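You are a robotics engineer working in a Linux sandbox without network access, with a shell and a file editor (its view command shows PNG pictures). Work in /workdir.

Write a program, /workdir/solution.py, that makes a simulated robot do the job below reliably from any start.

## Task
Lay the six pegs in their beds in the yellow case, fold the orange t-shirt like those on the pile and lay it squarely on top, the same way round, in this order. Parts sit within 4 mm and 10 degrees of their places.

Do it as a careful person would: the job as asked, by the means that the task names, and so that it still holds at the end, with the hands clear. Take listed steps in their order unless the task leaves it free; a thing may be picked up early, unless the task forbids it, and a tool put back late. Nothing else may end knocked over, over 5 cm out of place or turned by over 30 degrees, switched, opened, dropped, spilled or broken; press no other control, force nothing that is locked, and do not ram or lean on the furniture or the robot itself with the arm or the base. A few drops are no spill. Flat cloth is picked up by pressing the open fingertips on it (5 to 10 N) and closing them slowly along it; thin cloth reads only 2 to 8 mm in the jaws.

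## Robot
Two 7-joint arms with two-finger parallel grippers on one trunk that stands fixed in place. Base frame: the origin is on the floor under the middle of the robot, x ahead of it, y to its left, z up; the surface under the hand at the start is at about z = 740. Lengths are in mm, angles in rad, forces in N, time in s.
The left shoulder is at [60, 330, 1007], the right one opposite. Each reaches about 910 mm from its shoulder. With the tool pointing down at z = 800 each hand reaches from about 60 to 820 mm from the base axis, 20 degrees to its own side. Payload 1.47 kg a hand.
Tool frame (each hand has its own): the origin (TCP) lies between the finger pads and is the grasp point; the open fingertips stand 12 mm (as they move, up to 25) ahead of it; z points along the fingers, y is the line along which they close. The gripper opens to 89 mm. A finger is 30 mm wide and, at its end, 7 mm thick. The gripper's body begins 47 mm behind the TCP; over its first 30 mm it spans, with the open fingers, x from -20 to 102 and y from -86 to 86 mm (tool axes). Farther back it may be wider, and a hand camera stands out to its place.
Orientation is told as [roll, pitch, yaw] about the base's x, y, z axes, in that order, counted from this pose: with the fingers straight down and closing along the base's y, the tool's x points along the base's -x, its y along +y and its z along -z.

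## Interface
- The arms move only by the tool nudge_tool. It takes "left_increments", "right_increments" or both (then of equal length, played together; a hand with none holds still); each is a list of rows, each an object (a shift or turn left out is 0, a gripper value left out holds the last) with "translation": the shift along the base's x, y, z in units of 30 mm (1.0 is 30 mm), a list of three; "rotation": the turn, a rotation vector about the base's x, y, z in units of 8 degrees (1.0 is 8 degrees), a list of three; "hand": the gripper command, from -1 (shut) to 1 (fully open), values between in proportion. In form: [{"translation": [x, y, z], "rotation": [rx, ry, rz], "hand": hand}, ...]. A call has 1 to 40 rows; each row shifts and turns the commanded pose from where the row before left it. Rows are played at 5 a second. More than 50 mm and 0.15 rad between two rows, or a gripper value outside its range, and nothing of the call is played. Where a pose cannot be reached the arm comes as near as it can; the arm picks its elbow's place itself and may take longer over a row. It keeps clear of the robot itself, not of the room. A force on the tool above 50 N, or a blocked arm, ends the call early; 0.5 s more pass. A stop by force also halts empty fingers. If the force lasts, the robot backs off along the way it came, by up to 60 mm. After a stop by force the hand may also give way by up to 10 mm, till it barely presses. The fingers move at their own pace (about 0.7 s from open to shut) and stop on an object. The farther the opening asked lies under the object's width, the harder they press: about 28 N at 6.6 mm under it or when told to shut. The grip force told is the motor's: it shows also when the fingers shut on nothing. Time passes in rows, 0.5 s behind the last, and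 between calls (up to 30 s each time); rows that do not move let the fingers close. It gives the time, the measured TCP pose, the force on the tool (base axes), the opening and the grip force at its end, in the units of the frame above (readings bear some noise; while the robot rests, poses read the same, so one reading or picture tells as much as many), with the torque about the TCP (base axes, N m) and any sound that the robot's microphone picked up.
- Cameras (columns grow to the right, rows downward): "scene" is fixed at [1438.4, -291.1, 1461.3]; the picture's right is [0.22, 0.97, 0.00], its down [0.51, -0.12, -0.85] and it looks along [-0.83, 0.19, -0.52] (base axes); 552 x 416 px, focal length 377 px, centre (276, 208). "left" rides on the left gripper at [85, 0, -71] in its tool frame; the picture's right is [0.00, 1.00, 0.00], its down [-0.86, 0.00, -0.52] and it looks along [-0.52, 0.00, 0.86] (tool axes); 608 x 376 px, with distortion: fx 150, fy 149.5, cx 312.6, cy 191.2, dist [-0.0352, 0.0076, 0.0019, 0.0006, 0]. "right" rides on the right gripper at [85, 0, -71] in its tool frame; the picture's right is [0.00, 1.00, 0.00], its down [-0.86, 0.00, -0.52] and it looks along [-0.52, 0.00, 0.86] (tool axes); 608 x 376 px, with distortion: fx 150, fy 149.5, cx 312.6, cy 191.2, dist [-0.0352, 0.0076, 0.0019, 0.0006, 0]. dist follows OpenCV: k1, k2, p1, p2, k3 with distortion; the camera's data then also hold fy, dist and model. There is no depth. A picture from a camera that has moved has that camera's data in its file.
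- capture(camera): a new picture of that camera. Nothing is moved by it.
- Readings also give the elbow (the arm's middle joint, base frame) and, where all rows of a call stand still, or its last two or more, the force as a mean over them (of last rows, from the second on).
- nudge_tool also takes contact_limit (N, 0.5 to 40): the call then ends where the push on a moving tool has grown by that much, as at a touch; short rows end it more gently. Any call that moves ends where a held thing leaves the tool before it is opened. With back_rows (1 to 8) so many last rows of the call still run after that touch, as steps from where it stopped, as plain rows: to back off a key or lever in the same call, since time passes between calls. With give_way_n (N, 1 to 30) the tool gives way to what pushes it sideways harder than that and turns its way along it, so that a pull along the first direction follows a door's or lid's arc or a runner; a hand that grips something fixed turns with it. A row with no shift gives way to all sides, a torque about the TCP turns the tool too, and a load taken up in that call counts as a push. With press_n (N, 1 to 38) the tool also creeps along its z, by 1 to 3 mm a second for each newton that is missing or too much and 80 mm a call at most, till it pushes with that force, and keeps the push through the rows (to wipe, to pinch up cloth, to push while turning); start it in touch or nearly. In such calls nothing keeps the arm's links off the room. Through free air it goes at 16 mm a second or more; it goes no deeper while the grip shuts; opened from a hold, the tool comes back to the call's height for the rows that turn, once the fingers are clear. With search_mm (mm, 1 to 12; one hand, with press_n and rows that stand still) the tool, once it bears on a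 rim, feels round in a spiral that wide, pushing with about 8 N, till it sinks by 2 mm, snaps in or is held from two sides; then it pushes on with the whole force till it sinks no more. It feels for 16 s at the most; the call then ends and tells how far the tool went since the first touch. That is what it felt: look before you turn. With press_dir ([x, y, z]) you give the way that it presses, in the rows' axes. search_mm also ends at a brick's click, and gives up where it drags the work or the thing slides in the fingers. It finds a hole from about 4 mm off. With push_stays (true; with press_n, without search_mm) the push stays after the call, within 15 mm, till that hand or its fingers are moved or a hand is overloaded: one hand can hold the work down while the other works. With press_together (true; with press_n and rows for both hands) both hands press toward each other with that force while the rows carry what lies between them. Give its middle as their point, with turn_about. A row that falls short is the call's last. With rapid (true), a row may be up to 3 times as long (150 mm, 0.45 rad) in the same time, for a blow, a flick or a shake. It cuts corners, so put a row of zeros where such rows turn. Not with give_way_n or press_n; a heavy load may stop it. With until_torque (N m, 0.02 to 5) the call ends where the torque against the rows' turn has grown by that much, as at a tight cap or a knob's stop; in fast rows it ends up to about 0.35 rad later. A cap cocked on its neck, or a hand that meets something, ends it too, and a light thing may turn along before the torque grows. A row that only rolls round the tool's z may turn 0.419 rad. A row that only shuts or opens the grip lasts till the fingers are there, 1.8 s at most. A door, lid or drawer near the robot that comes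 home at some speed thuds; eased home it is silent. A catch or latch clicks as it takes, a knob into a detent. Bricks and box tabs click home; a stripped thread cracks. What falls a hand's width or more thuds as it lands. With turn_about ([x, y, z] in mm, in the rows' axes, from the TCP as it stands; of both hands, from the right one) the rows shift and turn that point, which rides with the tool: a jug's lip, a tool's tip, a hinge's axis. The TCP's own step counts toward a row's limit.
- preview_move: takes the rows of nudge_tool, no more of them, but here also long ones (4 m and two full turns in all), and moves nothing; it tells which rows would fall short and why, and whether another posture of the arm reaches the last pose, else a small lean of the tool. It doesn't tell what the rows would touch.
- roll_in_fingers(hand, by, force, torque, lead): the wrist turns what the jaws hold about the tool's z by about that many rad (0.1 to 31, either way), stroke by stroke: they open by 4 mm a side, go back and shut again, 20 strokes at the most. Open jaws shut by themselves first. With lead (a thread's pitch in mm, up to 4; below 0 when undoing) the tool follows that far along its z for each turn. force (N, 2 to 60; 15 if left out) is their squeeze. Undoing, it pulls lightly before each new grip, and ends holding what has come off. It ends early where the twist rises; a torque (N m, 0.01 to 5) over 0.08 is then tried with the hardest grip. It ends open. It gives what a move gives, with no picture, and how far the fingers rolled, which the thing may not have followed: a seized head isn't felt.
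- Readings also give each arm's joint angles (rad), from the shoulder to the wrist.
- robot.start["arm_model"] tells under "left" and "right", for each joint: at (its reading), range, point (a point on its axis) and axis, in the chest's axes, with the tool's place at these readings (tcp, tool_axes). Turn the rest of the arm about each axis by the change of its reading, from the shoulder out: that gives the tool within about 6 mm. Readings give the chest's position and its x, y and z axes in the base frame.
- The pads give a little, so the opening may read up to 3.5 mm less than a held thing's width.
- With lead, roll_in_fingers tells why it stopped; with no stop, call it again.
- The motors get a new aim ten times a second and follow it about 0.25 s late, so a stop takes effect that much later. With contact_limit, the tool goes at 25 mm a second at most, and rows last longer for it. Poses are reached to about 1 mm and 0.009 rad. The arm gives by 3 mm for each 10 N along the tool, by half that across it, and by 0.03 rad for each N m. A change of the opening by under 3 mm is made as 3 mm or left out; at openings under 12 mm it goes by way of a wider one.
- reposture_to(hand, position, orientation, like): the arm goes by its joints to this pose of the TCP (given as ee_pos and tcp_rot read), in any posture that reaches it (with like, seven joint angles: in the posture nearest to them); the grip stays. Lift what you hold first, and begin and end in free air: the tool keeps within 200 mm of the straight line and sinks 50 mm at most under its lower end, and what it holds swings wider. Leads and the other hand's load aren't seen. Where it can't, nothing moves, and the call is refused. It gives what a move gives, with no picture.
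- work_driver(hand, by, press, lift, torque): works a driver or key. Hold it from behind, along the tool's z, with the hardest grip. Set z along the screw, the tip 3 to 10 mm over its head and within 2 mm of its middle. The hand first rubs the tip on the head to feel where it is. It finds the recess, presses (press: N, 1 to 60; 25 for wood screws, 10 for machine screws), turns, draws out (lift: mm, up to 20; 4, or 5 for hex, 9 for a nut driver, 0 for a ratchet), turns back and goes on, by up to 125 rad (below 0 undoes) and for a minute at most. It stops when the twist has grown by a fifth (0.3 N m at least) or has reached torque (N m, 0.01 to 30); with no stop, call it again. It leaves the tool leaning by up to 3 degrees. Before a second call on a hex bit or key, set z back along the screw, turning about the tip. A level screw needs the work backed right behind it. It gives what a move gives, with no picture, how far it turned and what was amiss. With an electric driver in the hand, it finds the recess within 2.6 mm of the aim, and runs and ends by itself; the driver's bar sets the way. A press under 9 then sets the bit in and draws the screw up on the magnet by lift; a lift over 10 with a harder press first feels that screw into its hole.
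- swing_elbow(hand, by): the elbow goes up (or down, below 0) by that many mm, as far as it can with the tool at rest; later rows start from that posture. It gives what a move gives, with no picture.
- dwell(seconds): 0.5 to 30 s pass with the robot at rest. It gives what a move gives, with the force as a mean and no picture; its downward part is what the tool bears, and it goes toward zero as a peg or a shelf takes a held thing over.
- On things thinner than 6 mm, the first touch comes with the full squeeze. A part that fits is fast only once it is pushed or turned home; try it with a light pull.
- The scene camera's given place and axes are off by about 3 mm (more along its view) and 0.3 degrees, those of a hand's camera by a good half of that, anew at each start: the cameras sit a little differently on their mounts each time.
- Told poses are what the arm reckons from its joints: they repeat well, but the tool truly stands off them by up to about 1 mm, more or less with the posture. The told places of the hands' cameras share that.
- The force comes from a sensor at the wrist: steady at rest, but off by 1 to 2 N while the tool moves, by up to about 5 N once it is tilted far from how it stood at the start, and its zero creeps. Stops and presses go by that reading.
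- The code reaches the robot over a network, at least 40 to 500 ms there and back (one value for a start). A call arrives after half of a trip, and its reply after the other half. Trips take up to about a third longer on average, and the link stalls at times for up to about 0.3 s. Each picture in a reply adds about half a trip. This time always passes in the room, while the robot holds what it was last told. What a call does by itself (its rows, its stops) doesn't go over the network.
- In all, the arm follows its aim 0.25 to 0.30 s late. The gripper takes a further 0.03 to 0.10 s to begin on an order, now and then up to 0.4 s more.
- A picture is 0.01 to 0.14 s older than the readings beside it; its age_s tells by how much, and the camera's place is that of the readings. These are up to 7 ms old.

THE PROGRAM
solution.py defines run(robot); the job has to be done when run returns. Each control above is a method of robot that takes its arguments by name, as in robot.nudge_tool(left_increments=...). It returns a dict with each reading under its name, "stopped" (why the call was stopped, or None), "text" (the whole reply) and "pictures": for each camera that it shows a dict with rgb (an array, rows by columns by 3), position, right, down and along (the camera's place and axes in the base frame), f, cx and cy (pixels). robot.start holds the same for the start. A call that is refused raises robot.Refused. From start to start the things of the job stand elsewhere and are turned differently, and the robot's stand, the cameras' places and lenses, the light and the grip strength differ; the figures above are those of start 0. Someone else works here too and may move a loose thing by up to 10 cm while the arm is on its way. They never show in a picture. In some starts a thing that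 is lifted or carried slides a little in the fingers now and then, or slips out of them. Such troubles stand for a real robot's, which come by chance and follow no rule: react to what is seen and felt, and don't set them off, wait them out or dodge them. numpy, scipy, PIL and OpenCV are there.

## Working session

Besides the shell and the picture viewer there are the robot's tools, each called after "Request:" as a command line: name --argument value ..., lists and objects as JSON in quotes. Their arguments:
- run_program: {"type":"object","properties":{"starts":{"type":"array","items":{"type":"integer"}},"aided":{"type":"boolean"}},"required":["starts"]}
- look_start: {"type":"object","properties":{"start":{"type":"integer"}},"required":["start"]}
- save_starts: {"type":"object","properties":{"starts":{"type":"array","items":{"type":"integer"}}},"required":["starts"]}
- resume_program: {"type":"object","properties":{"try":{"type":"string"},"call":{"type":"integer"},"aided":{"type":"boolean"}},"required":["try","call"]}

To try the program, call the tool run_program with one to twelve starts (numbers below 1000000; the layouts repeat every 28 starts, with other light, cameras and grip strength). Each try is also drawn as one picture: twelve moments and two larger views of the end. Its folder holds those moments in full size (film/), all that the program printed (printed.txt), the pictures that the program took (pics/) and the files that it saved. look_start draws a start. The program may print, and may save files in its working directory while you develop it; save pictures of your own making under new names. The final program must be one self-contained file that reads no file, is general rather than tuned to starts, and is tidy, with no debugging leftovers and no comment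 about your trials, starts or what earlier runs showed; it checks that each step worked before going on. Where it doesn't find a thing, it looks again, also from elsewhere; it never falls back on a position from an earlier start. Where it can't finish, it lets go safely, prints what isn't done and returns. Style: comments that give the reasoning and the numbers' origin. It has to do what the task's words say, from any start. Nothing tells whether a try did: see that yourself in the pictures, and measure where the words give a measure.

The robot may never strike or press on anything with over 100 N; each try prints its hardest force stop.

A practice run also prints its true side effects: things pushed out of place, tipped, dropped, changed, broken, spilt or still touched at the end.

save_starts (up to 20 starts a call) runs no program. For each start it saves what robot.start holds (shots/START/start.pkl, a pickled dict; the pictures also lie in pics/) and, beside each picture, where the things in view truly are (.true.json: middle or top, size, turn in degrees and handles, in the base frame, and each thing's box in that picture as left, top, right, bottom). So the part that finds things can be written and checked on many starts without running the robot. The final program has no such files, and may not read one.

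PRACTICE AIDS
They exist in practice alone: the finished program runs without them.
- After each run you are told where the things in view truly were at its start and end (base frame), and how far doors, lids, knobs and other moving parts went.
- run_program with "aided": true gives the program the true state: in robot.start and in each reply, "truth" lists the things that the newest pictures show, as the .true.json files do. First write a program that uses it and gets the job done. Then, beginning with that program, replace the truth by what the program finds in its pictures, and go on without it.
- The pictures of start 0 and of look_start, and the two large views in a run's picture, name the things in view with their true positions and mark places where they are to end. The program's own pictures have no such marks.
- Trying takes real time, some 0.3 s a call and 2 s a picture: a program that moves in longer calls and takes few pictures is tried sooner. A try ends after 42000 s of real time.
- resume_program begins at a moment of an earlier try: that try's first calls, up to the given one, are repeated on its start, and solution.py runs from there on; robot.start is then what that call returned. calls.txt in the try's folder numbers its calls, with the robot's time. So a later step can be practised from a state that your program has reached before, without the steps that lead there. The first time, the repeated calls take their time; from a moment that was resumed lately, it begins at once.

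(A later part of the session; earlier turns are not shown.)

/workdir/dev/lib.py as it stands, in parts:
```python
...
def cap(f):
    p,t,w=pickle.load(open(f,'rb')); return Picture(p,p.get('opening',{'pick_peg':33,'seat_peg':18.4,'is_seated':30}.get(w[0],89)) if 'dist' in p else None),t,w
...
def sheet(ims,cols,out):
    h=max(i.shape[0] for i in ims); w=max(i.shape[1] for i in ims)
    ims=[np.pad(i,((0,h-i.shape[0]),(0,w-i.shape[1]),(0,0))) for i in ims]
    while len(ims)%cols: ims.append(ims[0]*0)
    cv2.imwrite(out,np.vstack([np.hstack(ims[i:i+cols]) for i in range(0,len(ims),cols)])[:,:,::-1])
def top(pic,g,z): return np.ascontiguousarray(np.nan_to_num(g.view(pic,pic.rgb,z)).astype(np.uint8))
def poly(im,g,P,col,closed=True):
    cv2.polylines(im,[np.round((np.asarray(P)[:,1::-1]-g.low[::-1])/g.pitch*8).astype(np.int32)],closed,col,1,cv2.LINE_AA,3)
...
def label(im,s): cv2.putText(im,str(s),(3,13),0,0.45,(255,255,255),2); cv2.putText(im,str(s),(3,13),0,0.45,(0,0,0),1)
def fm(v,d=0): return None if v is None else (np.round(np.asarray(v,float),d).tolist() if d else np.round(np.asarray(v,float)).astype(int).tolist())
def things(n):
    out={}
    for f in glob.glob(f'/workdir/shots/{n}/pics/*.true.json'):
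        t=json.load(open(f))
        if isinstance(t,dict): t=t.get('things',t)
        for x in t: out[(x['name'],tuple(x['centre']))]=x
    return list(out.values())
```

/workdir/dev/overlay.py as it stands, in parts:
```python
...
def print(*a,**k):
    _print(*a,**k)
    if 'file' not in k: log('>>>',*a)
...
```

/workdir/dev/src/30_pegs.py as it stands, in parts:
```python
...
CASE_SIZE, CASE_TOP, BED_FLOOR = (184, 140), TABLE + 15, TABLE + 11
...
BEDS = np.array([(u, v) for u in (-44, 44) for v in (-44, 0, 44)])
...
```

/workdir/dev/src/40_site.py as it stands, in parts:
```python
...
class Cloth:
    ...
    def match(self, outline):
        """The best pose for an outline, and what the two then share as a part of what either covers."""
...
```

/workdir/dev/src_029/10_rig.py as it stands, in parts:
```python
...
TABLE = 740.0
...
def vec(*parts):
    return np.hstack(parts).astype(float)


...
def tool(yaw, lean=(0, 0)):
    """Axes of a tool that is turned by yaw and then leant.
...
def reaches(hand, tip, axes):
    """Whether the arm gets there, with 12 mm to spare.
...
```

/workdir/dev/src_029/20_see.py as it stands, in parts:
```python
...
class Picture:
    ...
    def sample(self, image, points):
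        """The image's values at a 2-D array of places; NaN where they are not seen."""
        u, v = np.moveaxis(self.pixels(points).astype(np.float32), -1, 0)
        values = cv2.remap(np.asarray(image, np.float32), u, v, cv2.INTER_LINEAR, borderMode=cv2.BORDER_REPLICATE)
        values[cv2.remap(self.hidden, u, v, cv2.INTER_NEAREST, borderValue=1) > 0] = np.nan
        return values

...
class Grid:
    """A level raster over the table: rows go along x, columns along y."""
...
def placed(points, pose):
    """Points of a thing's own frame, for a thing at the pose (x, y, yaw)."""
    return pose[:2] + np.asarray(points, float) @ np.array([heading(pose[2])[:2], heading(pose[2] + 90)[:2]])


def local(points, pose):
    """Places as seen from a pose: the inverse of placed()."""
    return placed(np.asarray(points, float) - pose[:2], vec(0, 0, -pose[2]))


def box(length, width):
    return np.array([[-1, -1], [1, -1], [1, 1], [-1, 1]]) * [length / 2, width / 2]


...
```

View /workdir/tmp/a.png

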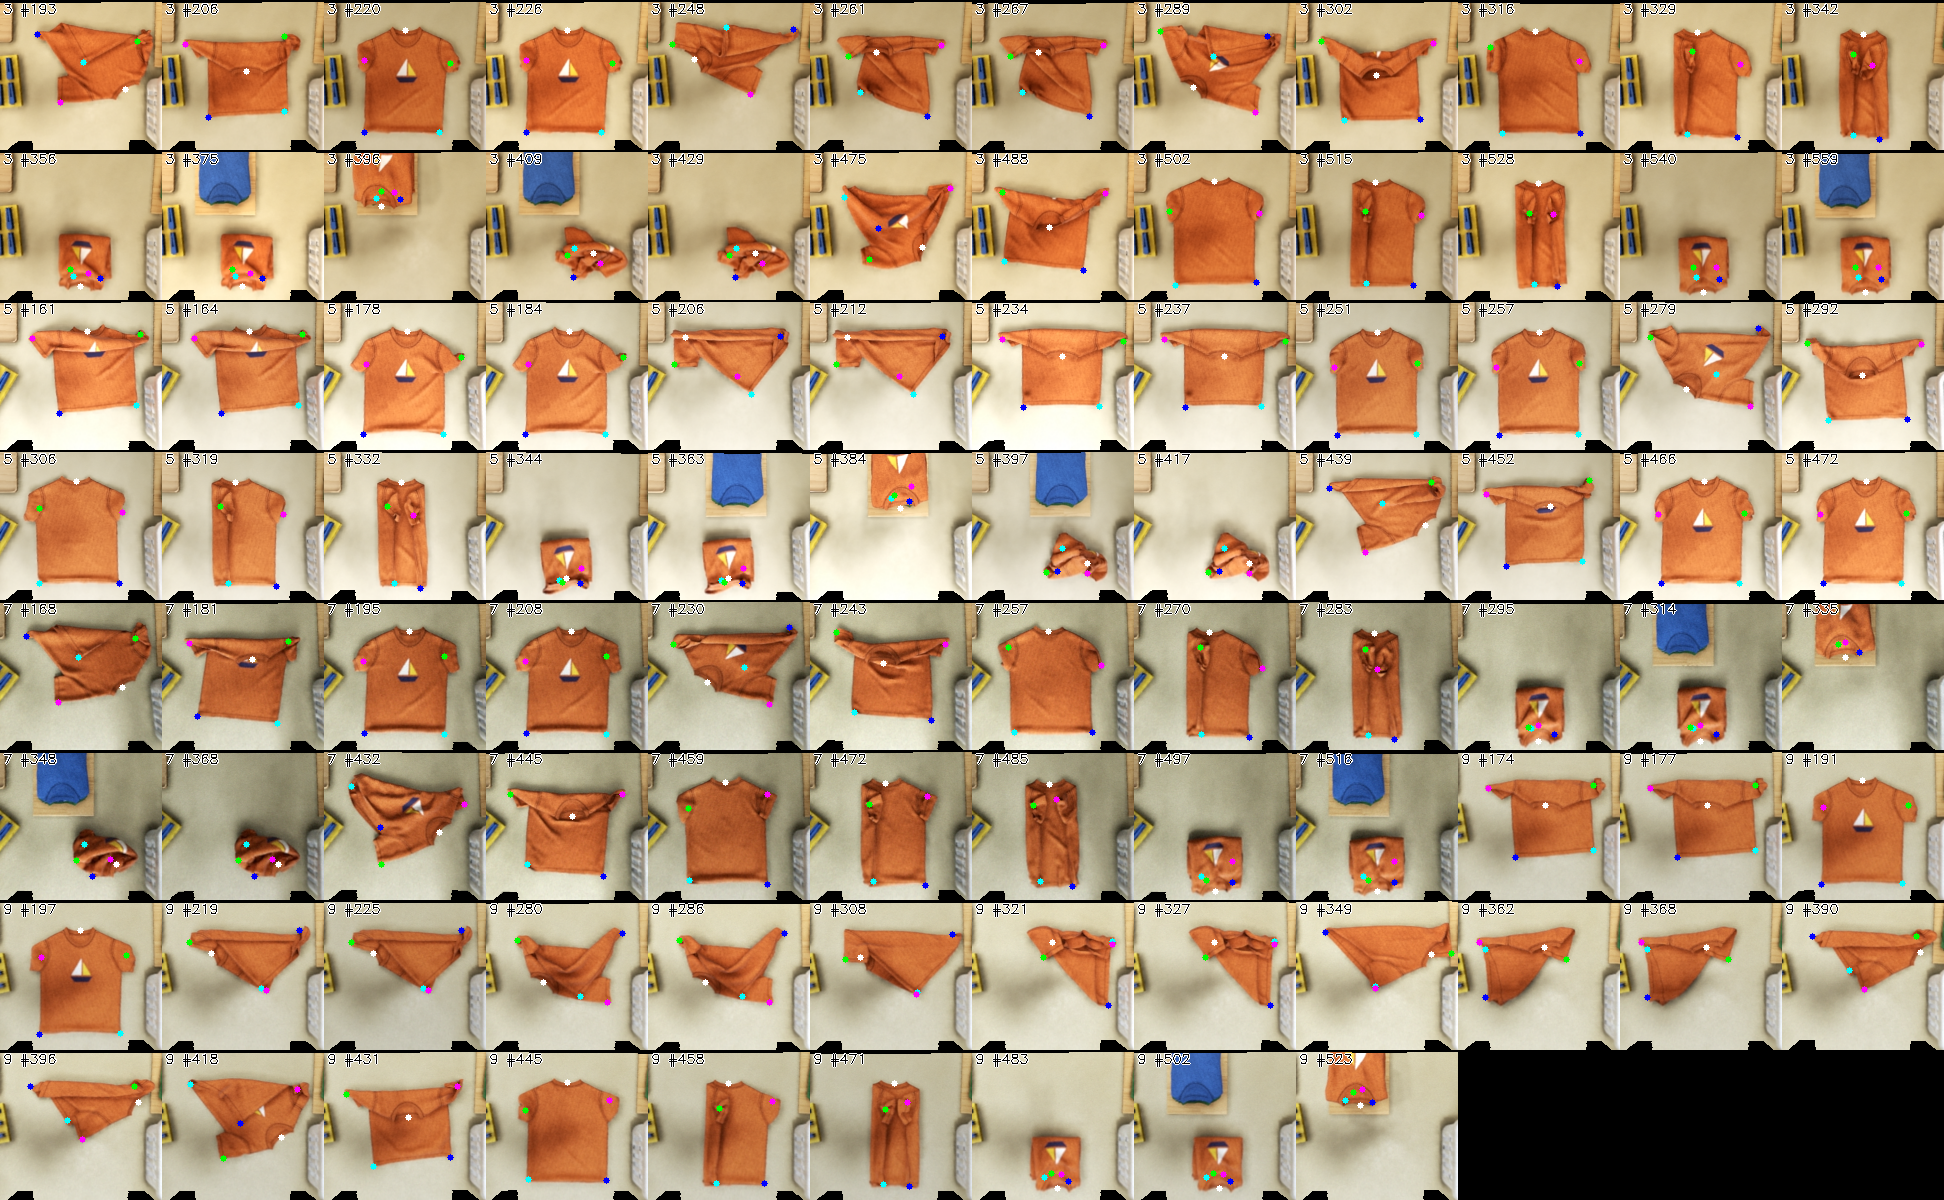

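```bash
cd /workdir && echo "--- 7"; tail -22 runs/030_start7/log.txt | cut -c1-200; echo "--- 5"; grep -n -B6 -A8 "SHORT left \[682, 132, 746\]" runs/030_start5/log.txt | cut -c1-230; echo "--- 15"; grep -n -B4 -A9 "SHORT left \[280, -158" runs/030_start15/log.txt | cut -c1-330; echo "--- 20"; grep -n -B5 -A20 "SHORT left \[272, -55" runs/030_start20/log.txt | cut -c1-420
```

```text
--- 7
#535 hover t=1183.2 r=5 R=[456, -446, 1045] w88.8 g0 [0, 0, 0] e[47, -323, 1304] j[-19, -13, 3, 118, 1, 75, -17] 
#536 look_from t=1186.1 r=6 R=[592, -79, 953] w88.8 g0 [0, 0, 0] 
#537 cap right look_from [[611, -163, 791], [647, -43, 795], [651, -66, 791], [680, -135, 791]] [605, -87, 791] 0.31
    locate_board [690.5, -79.1, 0.0]
#538 hover t=1189.1 r=8 R=[690, -187, 971] w88.8 g0 [-1, 0, -1] e[274, -282, 1209] j[13, 37, 0, 64, 0, 79, 103] 
#539 drag t=1191.3 r=25 R=[691, -187, 777] w0.0 g22 [0, -1, 1] 
#540 drag t=1197.0 r=113 R=[694, -381, 766] w0.0 g22 [0, 3, 10] 
    SHORT right [691, -383, 752] [3, 2, -11]
#541 rise t=1199.5 r=25 R=[692, -383, 946] w0.0 g22 [0, 0, 0] 
    SHORT right [694, -381, 930] [-2, -2, -9]
#542 look_from t=1202.8 r=6 R=[591, -274, 953] w88.8 g0 [0, 0, -1] 
#543 cap right look_from [[592, -199, 744], [677, -104, 797], [638, -184, 793], [642, -265, 741]] [590, -286, 742] 0.36
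#544 look_from t=1205.6 r=5 R=[523, -186, 955] w88.8 g0 [0, 0, -1] 
#545 cap right look_from [[592, -199, 744], [677, -104, 797], [638, -184, 793], [642, -265, 741]] [590, -286, 742] 0.36
#546 look_from t=1209.3 r=6 R=[651, -344, 953] w88.8 g0 [0, 0, 0] 
#547 cap right look_from [[592, -199, 744], [677, -104, 797], [638, -184, 793], [642, -265, 741]] [590, -286, 742] 0.36
#548 look_from t=1211.5 r=4 R=[542, -395, 953] w88.8 g0 [0, 0, 0] 
#549 cap right look_from [[592, -199, 744], [677, -104, 797], [638, -184, 793], [642, -265, 741]] [590, -286, 742] 0.36
#550 look_from t=1214.3 r=5 R=[633, -135, 953] w88.8 g0 [-1, 0, -1] 
#551 cap right look_from [[592, -199, 744], [677, -104, 797], [638, -184, 793], [642, -265, 741]] [590, -286, 742] 0.36
>>> Giving up: the pile's board is not in view
>>> Not done: putting things back
--- 5
579-    match 10 [20, 198] [663, -39, 3] 0.795 True
580-    match 10 [20, -198] [672, -103, 3] 0.883 True
581-    match 10 [0, 143] [417, -85, 3] 0.801 True
582-#496 hover t=1266.6 r=5 L=[683, 133, 955] w88.4 g0 [0, 0, 0] e[276, 262, 1200] j[17, 39, 0, 63, 0, 78, 72] 
583-#497 hover t=1268.5 r=3 R=[441, -211, 955] w27.5 g0 [0, 0, 1] e[48, -334, 1304] j[17, -13, 0, 132, 0, 60, -38] 
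584-#498 pinch t=1270.9 r=8 L=[682, 133, 787] w35.6 g0 [0, 0, -2] R=[440, -212, 789] w35.6 g0 [0, 0, 1] row 7 (right hand): the force on the tool passed its limit at 50 N (the readings are from after the stop)
585:    SHORT left [682, 132, 746] [-1, 0, 16]
586-    SHORT right [441, -211, 746] [0, 0, 18]
587-#499 pinch t=1273.1 r=13 L=[682, 132, 779] w0.0 g19 [0, -1, 0] R=[440, -212, 784] w0.0 g20 [0, 0, 1] 
588-#500 pinch t=1274.7 r=12 L=[682, 132, 771] w36.1 g0 [0, 0, 1] R=[440, -212, 771] w36.1 g0 [0, 0, 1] 
589-#501 pinch t=1278.3 r=49 L=[684, 131, 767] w3.5 g23 [0, 0, 9] R=[444, -211, 767] w3.5 g24 [0, -2, 10] 
590-#502 carry t=1282.5 r=67 L=[568, 155, 1108] w3.5 g25 [0, -1, 0] R=[568, -211, 1110] w3.5 g24 [0, 0, 1] 
591-    SHORT left [571, 154, 1090] [-3, 1, -7]
592-    SHORT right [571, -211, 1090] [-3, -1, -5]
593-#503 carry t=1288.7 r=89 L=[666, 158, 782] w3.5 g24 [0, 0, 0] R=[665, -215, 781] w3.5 g24 [0, 0, 1] 
--- 15
414-#373 hover t=730.2 r=14 R=[606, -304, 954] w26.2 g0 [0, 0, 1] e[188, -365, 1273] j[-24, 17, 23, 101, 13, 65, 84] 
415-#374 pinch t=732.2 r=12 L=[625, -161, 774] w35.7 g0 [0, 1, 1] R=[606, -304, 774] w36.4 g0 [0, 1, 1] 
416-#375 pinch t=738.5 r=126 L=[625, -164, 771] w2.8 g28 [-1, 2, 6] R=[607, -302, 771] w6.6 g5 [-1, 1, 7] 
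417-#376 turn_over t=743.3 r=109 L=[288, -152, 831] w2.8 g27 [0, 1, 0] e[121, 221, 1277] j[58, 15, 6, 130, -12, 18, 162] R=[303, -295, 834] w5.9 g3 [0, 1, 1] e[-102, -265, 1248] j[-16, -45, 21, 178, 45, 43, 59]  !!right hand out of reach, approached as far as the arm can: row 21 (row 21: the arm would meet the robot's body; shor
418:    SHORT left [280, -158, 757] [12, 0, 50]
419-    SHORT right [291, -287, 757] [17, -2, 53]
420-#377 let_go t=745.1 r=31 L=[270, -151, 887] w25.5 g0 [0, 1, 0] R=[285, -294, 889] w25.9 g0 [-1, 0, 1] 
421-#378 rise t=746.1 r=8 L=[270, -151, 954] w25.5 g0 [0, 1, 0] R=[284, -294, 954] w25.9 g0 [0, 0, 1] 
422-#379 hover t=749.4 r=8 L=[419, 75, 1045] w25.5 g0 [0, 1, 0] e[70, 323, 1304] j[36, -8, 0, 112, 0, 75, 35] 
423-#380 hover t=752.1 r=6 R=[419, -525, 1045] w25.9 g0 [0, 0, 1] e[43, -324, 1304] j[-26, -14, -3, 118, -1, 76, -28] 
424-#381 look_from t=754.3 r=5 L=[406, -224, 1072] w88.5 g0 [0, 1, 0] 
425-#382 cap left look_from [[278, -259, 750], [286, -188, 748], [324, -169, 748], [297, -248, 745]] [240, -212, 742] 0.29
426-#383 hover t=757.2 r=6 L=[419, 74, 1044] w88.5 g0 [0, 1, 0] e[70, 320, 1304] j[31, -8, 4, 112, 1, 75, 35] 
427-#384 look_from t=758.7 r=3 R=[306, -615, 1073] w88.9 g0 [-1, 0, 1] 
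--- 20
338-#305 hover t=594.1 r=6 R=[632, -180, 954] w26.0 g0 [0, -1, 0] e[223, -337, 1256] j[-10, 23, 22, 92, 10, 63, 94] 
339-#306 pinch t=596.9 r=23 L=[631, -37, 774] w36.1 g0 [1, 1, 1] R=[632, -181, 775] w36.1 g0 [0, 0, 0] 
340-#307 pinch t=598.9 r=39 L=[632, -40, 772] w3.1 g28 [-1, 1, 6] R=[633, -178, 771] w3.6 g28 [-1, 0, 6] 
341-#308 turn_over t=604.3 r=129 L=[285, -49, 777] w2.8 g28 [0, 0, 2] R=[295, -190, 777] w3.1 g28 [0, 0, 4] 
342-#309 let_go t=605.8 r=35 L=[268, -49, 806] w26.0 g0 [1, 1, 0] e[93, 267, 1296] j[70, 4, -10, 151, -22, 9, 173] R=[295, -190, 783] w26.3 g0 [0, 0, 0] e[18, -333, 1302] j[26, -17, 18, 175, 72, 8, 61]  !!right hand out of reach, approached as far as the arm can: row 4 (row 4: the arm would meet the robot's body; short by 30.0 mm and 0.0 rad)
343:    SHORT left [272, -55, 808] [1, 1, -26]
344-    SHORT right [282, -184, 809] [18, 1, -50]
345-#310 rise t=606.6 r=14 L=[268, -48, 836] w26.0 g0 [0, 1, 0] e[82, 294, 1302] j[69, -2, -9, 150, -18, 15, 169] R=[295, -190, 783] w26.3 g0 [0, -1, 0] e[18, -333, 1302] j[26, -17, 18, 175, 72, 8, 61]  !!right hand out of reach, approached as far as the arm can: row 1 (row 1: the arm would meet the robot's body; short by 34.0 mm and 0.0 rad)
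346-    SHORT left [273, -54, 930] [0, 0, -117]
347-    SHORT right [300, -183, 930] [0, 0, -171]
348-#311 rise t=607.4 r=16 L=[268, -49, 860] w26.0 g0 [0, 1, 0] e[75, 312, 1304] j[69, -6, -8, 149, -16, 19, 167] R=[295, -190, 783] w26.3 g0 [0, -1, 0] e[18, -333, 1302] j[26, -17, 18, 175, 72, 8, 61]  !!right hand out of reach, approached as far as the arm can: row 1 (row 1: the arm would meet the robot's body; short by 34.0 mm and 0.0 rad)
349-    SHORT left [273, -54, 930] [0, -1, -94]
350-    SHORT right [300, -183, 930] [0, 0, -171]
351-#312 rise t=608.2 r=17 L=[268, -50, 878] w26.0 g0 [0, 1, 0] e[69, 326, 1304] j[70, -9, -8, 149, -14, 23, 166] R=[295, -190, 783] w26.3 g0 [0, 0, 0] e[18, -333, 1302] j[26, -17, 18, 175, 72, 8, 61]  !!right hand out of reach, approached as far as the arm can: row 1 (row 1: the arm would meet the robot's body; short by 34.0 mm and 0.0 rad)
352-    SHORT left [273, -55, 930] [0, 0, -75]
353-    SHORT right [300, -183, 930] [0, 0, -171]
354-#313 hover t=611.9 r=79 L=[421, 182, 1045] w26.0 g0 [0, 1, 1] e[27, 345, 1302] j[23, -17, -1, 122, 0, 76, 22] 
355-#314 hover t=615.0 r=42 R=[422, -417, 1045] w26.3 g0 [0, -1, 0] e[7, -316, 1300] j[-14, -21, 1, 125, 0, 76, -14] 
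356-#315 look_from t=618.0 r=6 L=[408, -118, 1073] w88.8 g0 [0, 1, 0] 
357-#316 cap left look_from [[299, -166, 749], [307, -90, 748], [308, -73, 751], [324, -143, 746]] [259, -112, 742] 0.3
358-#317 hover t=619.7 r=4 L=[421, 184, 1045] w88.8 g0 [0, 1, 0] e[26, 344, 1302] j[22, -17, 0, 122, 0, 76, 22] 
359-#318 look_from t=622.0 r=4 R=[320, -510, 1074] w88.8 g0 [0, 0, 0] 
360-#319 cap right look_from [[299, -166, 749], [307, -90, 748], [308, -73, 751], [324, -143, 746]] [259, -112, 742] 0.3
361-    locate_basket [387.6, -509.0, -0.2]
362-#320 look_from t=625.0 r=5 R=[556, -494, 952] w88.8 g0 [0, -1, 0] 
363-#321 cap right look_from [[299, -166, 749], [307, -90, 748], [308, -73, 751], [324, -143, 746]] [259, -112, 742] 0.3
```

View /workdir/runs/030_start7/film.png

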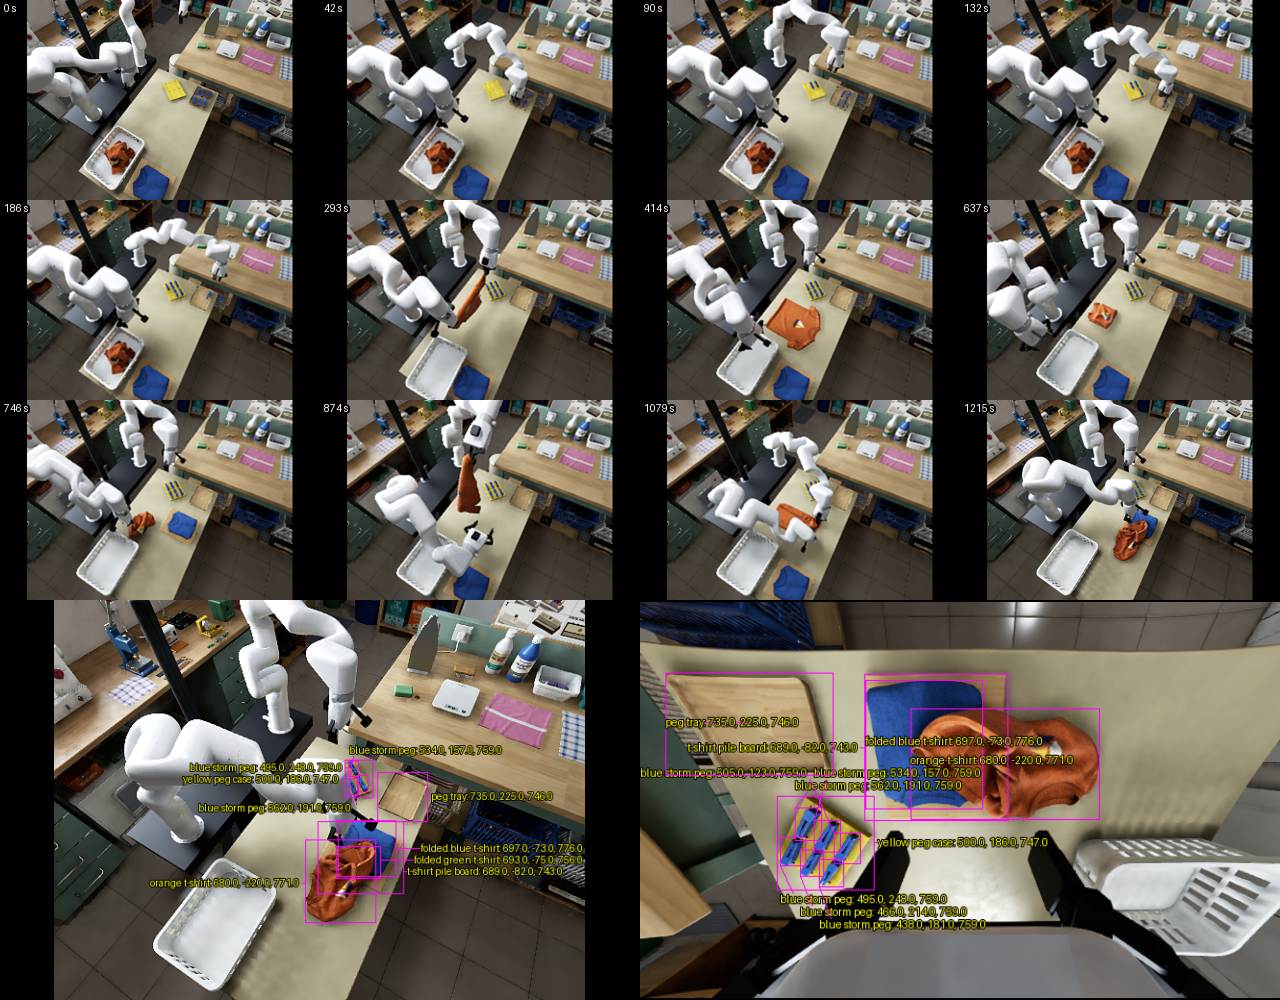

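```bash
cd /workdir && cat > tmp/t7.py <<'E'
exec(open('/workdir/dev/lib.py').read())
for bx in (640,670,695,715):
    x=bx-22
    r=[y for y in range(-400,200,5) if reaches('right',vec(x,y,TABLE-12.5),tool(-90))]
    out=[bx,'right, vertical: tips y <=',max(r)]
    for a in (0,10,20,29):
        l=[y for y in range(-400,200,5) if reaches('left',vec(x,y,TABLE-12.5),tool(-90,(0,-a)))]
        out+=['left lean',a,'>=',min(l)]
    print(*out)
E
python3 tmp/t7.py; python3 - <<'E'
exec(open('/workdir/dev/lib.py').read())
for n in range(28):
    try: T={t['name']:t for t in things(n)}
    except Exception as e: print(n,e); continue
    c=T['yellow peg case']; ce=placed(box(*CASE_SIZE),vec(c['centre'][:2],c['yaw']))[:,1].min()
    b=T.get('t-shirt pile board'); tr=T.get('peg tray')
    if not b or not tr: print(n,'-',b and b['centre'],tr and tr['centre']); continue
    te=placed(box(*tr['size'][:2]),vec(tr['centre'][:2],tr['yaw']))
    y=min(ce-200,b['centre'][1]+375); g=min(y+60,-60)
    print(n,'board',fm(b['centre'][:2]),b['yaw']-90,'hem',round(b['centre'][0]-363),'y',round(y),'goal',round(g),'tray edge',round(te[:,1].min()),'gap',round(te[:,1].min()-g-110),'case edge',round(ce),'h',tr['size'][2])
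E
for s in 11 13 16 20; do echo "--- $s"; grep -B7 "the peg is not in the fingers" runs/030_start$s/log.txt | cut -c1-190; done
```

```text
640 right, vertical: tips y <= 95 left lean 0 >= -95 left lean 10 >= -145 left lean 20 >= -185 left lean 29 >= -220
670 right, vertical: tips y <= 55 left lean 0 >= -55 left lean 10 >= -100 left lean 20 >= -145 left lean 29 >= -175
695 right, vertical: tips y <= 15 left lean 0 >= -15 left lean 10 >= -60 left lean 20 >= -100 left lean 29 >= -135
715 right, vertical: tips y <= -25 left lean 0 >= 25 left lean 10 >= -20 left lean 20 >= -65 left lean 29 >= -100
0 - None None
1 - None None
2 - None None
3 - None None
4 - None None
5 - None [738.0, 298.0, 746.0]
6 - None None
7 - None None
8 - None None
9 - None None
10 - None [712.0, 312.0, 746.0]
11 - None None
12 - None None
13 - None [738.0, 313.0, 746.0]
14 - None [715.0, 306.0, 746.0]
15 - None None
16 - None None
17 - None [765.0, 256.0, 746.0]
18 - None [682.0, 266.0, 746.0]
19 - None None
20 - None [682.0, 260.0, 746.0]
21 - None None
22 - None None
23 - None None
24 - None None
25 - None None
26 - None None
27 - None None
--- 11
#13 cap left look_down
#14 pick_peg t=35.0 r=5 L=[671.2, 273.3, 840.2] w30.4 g0 [0, 0, 0] 
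#15 pick_peg t=37.8 r=6 L=[671.4, 272.6, 794.4] w30.4 g0 [0, 0, 0] 
#16 pick_peg t=39.9 r=6 L=[670.8, 273.4, 770.0] w30.4 g0 [0, 0, 1] row 7 (left hand): TOUCH
#17 pick_peg t=40.8 r=3 L=[671.6, 273.4, 776.7] w30.4 g0 [0, 0, 0] 
#18 pick_peg t=42.0 r=4 L=[671.5, 273.4, 776.4] w18.2 g27 [0, 0, 0] 
#19 pick_peg t=43.5 r=6 L=[672.0, 273.5, 840.5] w6.9 g0 [0, 0, 0] row 5 (left hand): the held thing left the tool
>>> Trying again: the peg is not in the fingers
--
#104 cap left look_down
#105 pick_peg t=181.6 r=5 L=[758.3, 271.5, 840.8] w29.7 g0 [0, 0, 0] 
#106 pick_peg t=184.3 r=9 L=[758.4, 271.2, 792.9] w29.7 g0 [0, 0, 0] 
#107 pick_peg t=186.5 r=6 L=[758.0, 271.4, 769.9] w30.0 g0 [0, 0, 1] row 7 (left hand): TOUCH
#108 pick_peg t=187.5 r=2 L=[759.1, 272.0, 776.2] w29.7 g0 [0, 0, 0] 
#109 pick_peg t=188.6 r=2 L=[759.1, 271.8, 776.2] w7.6 g0 [0, 0, 0] 
#110 pick_peg t=190.3 r=3 L=[757.9, 271.6, 839.8] w7.6 g0 [0, 0, 0] 
>>> Trying again: the peg is not in the fingers
--- 13
#89 cap left look_down
#90 pick_peg t=152.5 r=5 L=[775.1, 273.0, 836.9] w30.1 g0 [0, 0, 0] 
#91 pick_peg t=155.0 r=8 L=[776.9, 272.6, 795.0] w29.4 g0 [0, 0, 0] 
#92 pick_peg t=157.1 r=6 L=[776.6, 273.7, 771.2] w30.1 g0 [0, 0, 1] row 7 (left hand): TOUCH
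#93 pick_peg t=157.9 r=3 L=[776.0, 273.5, 776.4] w30.1 g0 [0, 0, 0] 
#94 pick_peg t=158.9 r=2 L=[776.6, 272.8, 776.9] w7.7 g0 [0, 0, 0] 
#95 pick_peg t=160.6 r=3 L=[775.3, 272.9, 839.3] w7.7 g0 [0, 0, 0] 
>>> Trying again: the peg is not in the fingers
--- 16
#89 cap left look_down
#90 pick_peg t=164.8 r=3 L=[763.5, 278.8, 841.1] w30.0 g0 [0, 0, 0] 
#91 pick_peg t=167.5 r=5 L=[763.0, 279.3, 793.2] w30.0 g0 [0, 0, 0] 
#92 pick_peg t=169.8 r=4 L=[763.3, 278.9, 769.8] w30.0 g0 [-1, 0, 0] row 7 (left hand): TOUCH
#93 pick_peg t=170.7 r=2 L=[763.3, 278.9, 776.3] w30.0 g0 [0, 0, 0] 
#94 pick_peg t=172.1 r=2 L=[763.5, 279.8, 776.3] w7.6 g0 [0, 0, 0] 
#95 pick_peg t=173.8 r=3 L=[763.0, 278.3, 839.7] w7.6 g0 [0, 0, 0] 
>>> Trying again: the peg is not in the fingers
--- 20
#51 cap left look_down
#52 pick_peg t=88.0 r=4 L=[679.4, 203.0, 840.2] w30.0 g0 [0, 0, 1] 
#53 pick_peg t=90.6 r=7 L=[679.3, 203.1, 792.8] w30.0 g0 [0, 0, 0] 
#54 pick_peg t=92.6 r=6 L=[679.5, 203.4, 769.8] w30.0 g0 [0, 0, 1] row 7 (left hand): TOUCH
#55 pick_peg t=93.4 r=3 L=[678.9, 203.4, 776.4] w30.0 g0 [0, 0, 0] 
#56 pick_peg t=94.7 r=2 L=[678.9, 203.3, 776.3] w7.6 g0 [0, 0, 0] 
#57 pick_peg t=96.3 r=3 L=[679.6, 203.2, 839.8] w7.6 g0 [0, 0, 0] 
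>>> Trying again: the peg is not in the fingers
```

```bash
cd /workdir && grep -nE "feel_for_bed|seat_peg" runs/030_start15/log.txt | cut -c1-130 | head -70; cat > tmp/t8.py <<'E'
exec(open('/workdir/dev/lib.py').read())
for s,a in ((11,104),(13,89),(16,89),(20,51),(11,13)):
    fs=sorted(glob.glob(f'runs/030_start{s}/cap_*.pkl')); i=fs.index(f'runs/030_start{s}/cap_{a:03d}.pkl')
    for f in fs[i:i+2]:
        p,t,w=cap(f); print(s,f[-7:-4],[(fm(x['centre']),x.get('yaw'),x.get('tilt')) for x in t if x['name']=='blue storm peg' and x['centre'][2]<757 or 'tray' in x['name']])
for s in (3,5,7,9,11,13,14,15,16,18,20,21):
    fs=[f for f in sorted(glob.glob(f'runs/030_start{s}/cap_*.pkl'))]
    for f in fs[::-1]:
        p,t,w=cap(f); P=[x for x in t if x['name']=='blue storm peg']; c=[x for x in t if x['name']=='yellow peg case']
        if len(P)==6 and c:
            c=vec(c[0]['centre'][:2],c[0]['yaw']); print(s,[(fm(min((local([x['centre'][:2]],c)[0]-b for b in BEDS),key=norm)),int(x['centre'][2]-759),x['tilt']) for x in P]); break
E
python3 tmp/t8.py
```

```text
21:#20 seat_peg t=41.7 r=7 L=[475.1, 213.6, 840.0] w17.8 g24 [0, 0, 0] 
22:#21 cap left seat_peg
23:#22 feel_for_bed t=44.5 r=9 L=[475.4, 213.8, 794.9] w17.8 g24 [0, 1, 0] 
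24:#23 feel_for_bed t=45.3 r=3 L=[474.2, 213.2, 790.4] w17.8 g24 [0, 0, 0] 
25:#24 feel_for_bed t=46.7 r=4 L=[475.0, 212.9, 782.7] w17.8 g24 [1, 0, 0] row 3 (left hand): TOUCH
26:#25 seat_peg t=47.8 r=3 L=[475.1, 212.9, 782.6] w25.9 g0 [1, 0, 0] 
40:#39 seat_peg t=68.5 r=7 L=[436.9, 189.7, 840.6] w12.2 g17 [0, 1, 0] 
41:#40 cap left seat_peg
42:#41 feel_for_bed t=71.3 r=7 L=[438.4, 189.2, 794.1] w12.2 g17 [0, 0, 0] 
43:#42 feel_for_bed t=72.1 r=2 L=[437.6, 189.8, 789.8] w12.2 g17 [0, 0, 0] 
44:#43 feel_for_bed t=73.3 r=4 L=[437.7, 189.9, 786.7] w12.2 g17 [0, 0, 0] row 3 (left hand): TOUCH
45:#44 feel_for_bed t=74.1 r=3 L=[436.8, 188.9, 790.0] w12.2 g17 [1, 0, 0] 
46:#45 feel_for_bed t=75.3 r=5 L=[435.8, 189.2, 785.3] w12.2 g16 [0, 1, 0] row 3 (left hand): TOUCH
47:#46 feel_for_bed t=76.1 r=3 L=[439.6, 189.9, 790.3] w12.2 g16 [0, 0, 0] 
48:#47 feel_for_bed t=77.4 r=5 L=[439.1, 190.0, 784.2] w12.2 g16 [0, 0, 0] row 3 (left hand): TOUCH
49:#48 seat_peg t=78.4 r=3 L=[439.2, 190.0, 784.2] w25.5 g0 [0, 0, 0] 
63:#62 seat_peg t=100.8 r=4 L=[437.1, 190.7, 838.9] w18.5 g26 [0, 0, 0] 
64:#63 cap left seat_peg
65:#64 feel_for_bed t=103.4 r=7 L=[436.7, 191.4, 794.6] w18.5 g26 [0, 1, 0] 
66:#65 feel_for_bed t=105.0 r=4 L=[438.1, 189.6, 790.0] w18.5 g26 [0, 0, 0] 
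67:#66 feel_for_bed t=106.4 r=3 L=[438.2, 189.4, 782.1] w18.5 g26 [0, 0, 1] row 3 (left hand): TOUCH
68:#67 seat_peg t=107.4 r=3 L=[437.8, 189.6, 782.0] w25.9 g0 [0, 0, 0] 
78:#77 seat_peg t=121.2 r=2 L=[437.5, 189.5, 839.0] w17.8 g24 [0, 0, 0] 
79:#78 cap left seat_peg
80:#79 feel_for_bed t=123.8 r=8 L=[437.5, 189.7, 795.1] w17.8 g24 [0, 0, 0] 
81:#80 feel_for_bed t=124.6 r=3 L=[437.7, 189.9, 790.3] w17.8 g24 [0, 0, 0] 
82:#81 feel_for_bed t=125.9 r=4 L=[437.5, 189.7, 783.1] w17.8 g23 [0, 0, 0] row 3 (left hand): TOUCH
83:#82 seat_peg t=127.0 r=3 L=[437.5, 189.6, 783.0] w25.9 g0 [0, 0, 0] 
97:#96 seat_peg t=148.7 r=8 L=[409.9, 149.1, 840.0] w17.8 g24 [0, 0, 0] 
98:#97 cap left seat_peg
99:#98 feel_for_bed t=151.5 r=7 L=[411.2, 149.1, 794.0] w17.8 g24 [0, 0, 0] 
100:#99 feel_for_bed t=152.3 r=2 L=[410.2, 149.8, 789.6] w17.8 g24 [0, 1, 0] 
101:#100 feel_for_bed t=153.8 r=4 L=[411.1, 149.2, 781.7] w17.8 g24 [0, 1, 1] row 3 (left hand): TOUCH
102:#101 seat_peg t=154.8 r=2 L=[411.1, 149.2, 781.7] w25.5 g0 [0, 1, 0] 
116:#115 seat_peg t=175.5 r=5 L=[531.4, 123.0, 839.7] w17.8 g24 [0, 0, 0] 
117:#116 cap left seat_peg
118:#117 feel_for_bed t=178.1 r=7 L=[532.8, 122.9, 794.9] w17.8 g24 [0, 1, 0] 
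119:#118 feel_for_bed t=178.9 r=2 L=[532.3, 121.9, 790.6] w17.8 g25 [0, 1, 0] 
120:#119 feel_for_bed t=180.3 r=5 L=[532.3, 122.0, 781.8] w17.8 g24 [0, 0, 0] row 3 (left hand): TOUCH
121:#120 seat_peg t=181.4 r=3 L=[532.3, 122.1, 781.8] w25.5 g0 [0, 0, 0] 
135:#134 seat_peg t=204.8 r=8 L=[483.4, 114.5, 839.8] w17.8 g26 [0, 1, 0] 
136:#135 cap left seat_peg
137:#136 feel_for_bed t=207.6 r=7 L=[483.6, 116.0, 793.9] w17.8 g26 [0, 1, 0] 
138:#137 feel_for_bed t=208.4 r=2 L=[483.8, 114.6, 789.9] w17.8 g25 [0, 0, 0] 
139:#138 feel_for_bed t=209.8 r=4 L=[484.1, 114.8, 781.8] w17.8 g25 [0, 1, 0] row 3 (left hand): TOUCH
140:#139 seat_peg t=210.8 r=2 L=[484.1, 114.8, 781.7] w25.9 g0 [0, 1, 0] 
154:#153 seat_peg t=233.4 r=10 L=[445.6, 92.4, 839.7] w17.8 g25 [0, 1, 0] 
155:#154 cap left seat_peg
156:#155 feel_for_bed t=236.0 r=10 L=[446.9, 92.1, 794.4] w17.8 g24 [0, 1, 0] 
157:#156 feel_for_bed t=236.8 r=3 L=[447.0, 92.4, 790.4] w17.8 g24 [0, 0, 0] 
158:#157 feel_for_bed t=238.2 r=5 L=[446.3, 92.9, 782.2] w17.8 g24 [0, 1, 1] row 3 (left hand): TOUCH
159:#158 seat_peg t=239.2 r=3 L=[446.3, 92.9, 782.2] w25.9 g0 [0, 1, 0] 
11 104 [([760, 261, 752], 92.0, 0), ([763, 355, 752], 83.0, 0), ([718, 310, 746], 88.0, 0)]
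11 113 [([671, 285, 752], 99.0, 0), ([763, 355, 752], 83.0, 0), ([718, 310, 746], 88.0, 0)]
13 089 [([780, 265, 752], 92.0, 0), ([784, 359, 752], 83.0, 0), ([738, 313, 746], 88.0, 0)]
13 098 [([692, 292, 752], 92.0, 0), ([784, 359, 752], 83.0, 0), ([738, 313, 746], 88.0, 0)]
16 089 [([766, 270, 752], 91.0, 0), ([770, 364, 752], 82.0, 0), ([724, 319, 746], 87.0, 0)]
16 098 [([699, 289, 752], 90.0, 0), ([770, 364, 752], 82.0, 0), ([724, 319, 746], 87.0, 0)]
20 051 [([679, 213, 752], -91.0, 0), ([686, 307, 752], -101.0, 0), ([723, 210, 752], 89.0, 0), ([730, 304, 752], 80.0, 0), ([683, 260, 746], 85.0, 0)]
20 060 [([630, 233, 752], -89.0, 0), ([686, 307, 752], -101.0, 0), ([723, 210, 752], 89.0, 0), ([730, 304, 752], 80.0, 0), ([683, 260, 746], 85.0, 0)]
11 013 [([672, 264, 752], 94.0, 0), ([675, 358, 752], 81.0, 0), ([716, 262, 752], -88.0, 0), ([719, 357, 752], -98.0, 0), ([760, 261, 752], 92.0, 0), ([763, 355, 752], 83.0, 0), ([717, 309, 746], 88.0, 0)]
11 022 [([672, 274, 752], 93.0, 0), ([675, 358, 752], 81.0, 0), ([716, 262, 752], -88.0, 0), ([719, 357, 752], -98.0, 0), ([760, 261, 752], 92.0, 0), ([763, 355, 752], 83.0, 0), ([717, 309, 746], 88.0, 0)]
3 [([2, -2], 0, 0), ([1, 1], 0, 0), ([0, 0], 0, 0), ([0, -2], 0, 0), ([0, 0], 0, 0), ([0, 1], 0, 0)]
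5 [([-1, 0], 0, 0), ([0, -2], 0, 0), ([0, -1], 0, 0), ([0, 0], 0, 0), ([0, -1], 0, 0), ([0, 0], 0, 0)]
7 [([0, 0], 0, 0), ([0, 0], 0, 0), ([0, 0], 0, 0), ([0, 0], 0, 0), ([1, 0], 0, 0), ([0, -1], 0, 0)]
9 [([2, 0], 0, 0), ([-1, 0], 0, 0), ([1, 0], 0, 0), ([-1, 0], 0, 0), ([1, -1], 0, 0), ([0, 1], 0, 0)]
11 [([1, 0], 0, 0), ([0, 0], 0, 0), ([0, 1], 0, 0), ([0, 1], 0, 0), ([0, 0], 0, 0), ([0, -1], 0, 0)]
13 [([0, 0], 0, 0), ([0, 0], 0, 0), ([0, 0], 0, 0), ([0, 0], 0, 0), ([0, -2], 0, 0), ([-1, 0], 0, 0)]
14 [([0, 0], 0, 0), ([-1, 0], 0, 0), ([0, 0], 0, 0), ([-1, 1], 0, 0), ([0, 1], 0, 0), ([-1, 0], 0, 0)]
15 [([1, 0], 2, 3), ([0, 0], 0, 0), ([0, 0], 0, 0), ([0, 1], 0, 0), ([-1, 0], 0, 0), ([1, 0], 0, 0)]
16 [([-1, 1], 0, 0), ([0, 1], 0, 0), ([0, 1], 0, 0), ([0, 1], 0, 0), ([1, 1], 0, 0), ([0, -1], 0, 0)]
18 [([0, 1], 0, 0), ([-1, -1], 0, 0), ([0, -1], 0, 0), ([0, 0], 0, 0), ([2, 0], 0, 0), ([0, 0], 0, 0)]
20 [([1, 0], 0, 0), ([0, -1], 0, 0), ([1, 0], 0, 0), ([1, 0], 0, 0), ([1, 0], 0, 0), ([0, 0], 0, 0)]
21 [([1, 0], 0, 0), ([0, 1], 0, 0), ([0, 0], 0, 0), ([1, 0], 0, 0), ([1, 0], 0, 0), ([1, -1], 0, 0)]
```

```bash
cd /workdir && cat > dev/stacks.py <<'E'
"""stacks.py RUN OUT starts... : every RESULT: packet on the table, top view, side view"""
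exec(open('/workdir/dev/lib.py').read())
import re
run,out=sys.argv[1:3]; ims=[]
for s in sys.argv[3:]:
    log=open(f'runs/{run}_start{s}/log.txt').read().split('\n')
    caps=[(i,int(l[1:].split()[0]),l.split()[2]) for i,l in enumerate(log) if re.match(r'#\d+ cap',l)]
    C=lambda n:cap(f'runs/{run}_start{s}/cap_{n:03d}.pkl')
    for k in [i for i,l in enumerate(log) if 'RESULT' in l]:
        kp=[i for i,l in enumerate(log[:k]) if l.startswith('   package')][-1]
        c=vec(eval(log[kp].split('package')[1].split(']')[0]+']'))[:2]
        p,t,w=C([n for i,n,_ in caps if i<kp][-1]); g=Grid(c-125,c+125,1.2); im=np.ascontiguousarray(top(p,g,754)[::-1,::-1]); label(im,s+' '+log[kp].split(']')[-1]); ims.append(im)
        p,t,w=C([n for i,n,_ in caps if i<k][-1])
        blue=eval('{'+log[k].split('} {')[1]); c=vec(blue['centre'][:2])
        g=Grid(c-125,c+125,1.2); im=top(p,g,800); poly(im,g,placed(box(199,180),vec(c,blue['yaw']-90)),(0,255,0))
        ims.append(np.ascontiguousarray(im[::-1,::-1]))
        p,t,w=C([n for i,n,_ in caps if i>k][0])
        a,z=np.meshgrid(np.arange(-125,125,1.2),np.arange(910,660,-1.2)); P=np.dstack([c[0]+a,np.full(a.shape,c[1]-70),z])
        ims.append(np.ascontiguousarray(np.nan_to_num(p.sample(p.rgb,P)).astype(np.uint8)))
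sheet(ims,9,out)
E
python3 dev/stacks.py 030 tmp/a.png 3 7 11 14 16 20 5 9 13 15 18 21
cat > tmp/t9.py <<'E'
exec(open('/workdir/dev/lib.py').read())
import re
ims=[]
for s in (3,5,13,15,20,21):
    log=open(f'runs/030_start{s}/log.txt').read().split('\n')
    k=[i for i,l in enumerate(log) if 'locate_basket' in l][2]; n=int(log[k-1][1:].split()[0])
    b=eval([l for l in log if 'locate_board' in l][0].split('locate_board')[1])
    p,t,w=cap(f'runs/030_start{s}/cap_{n:03d}.pkl'); g=Grid((b[0]-480,b[1]-450),(b[0]+150,b[1]+250),2); im=top(p,g,740)
    for d in range(-400,1,50): poly(im,g,[(b[0]-480,b[1]+d),(b[0]-440,b[1]+d)],(255,0,0) if d%100 else (0,0,255),False)
    im=np.ascontiguousarray(im[::-1,::-1]); label(im,f'{s} {log[k][17:]} {fm(b)}'); ims.append(im)
sheet(ims,3,'tmp/b.png')
E
python3 tmp/t9.py
```

```text
(no output)
```

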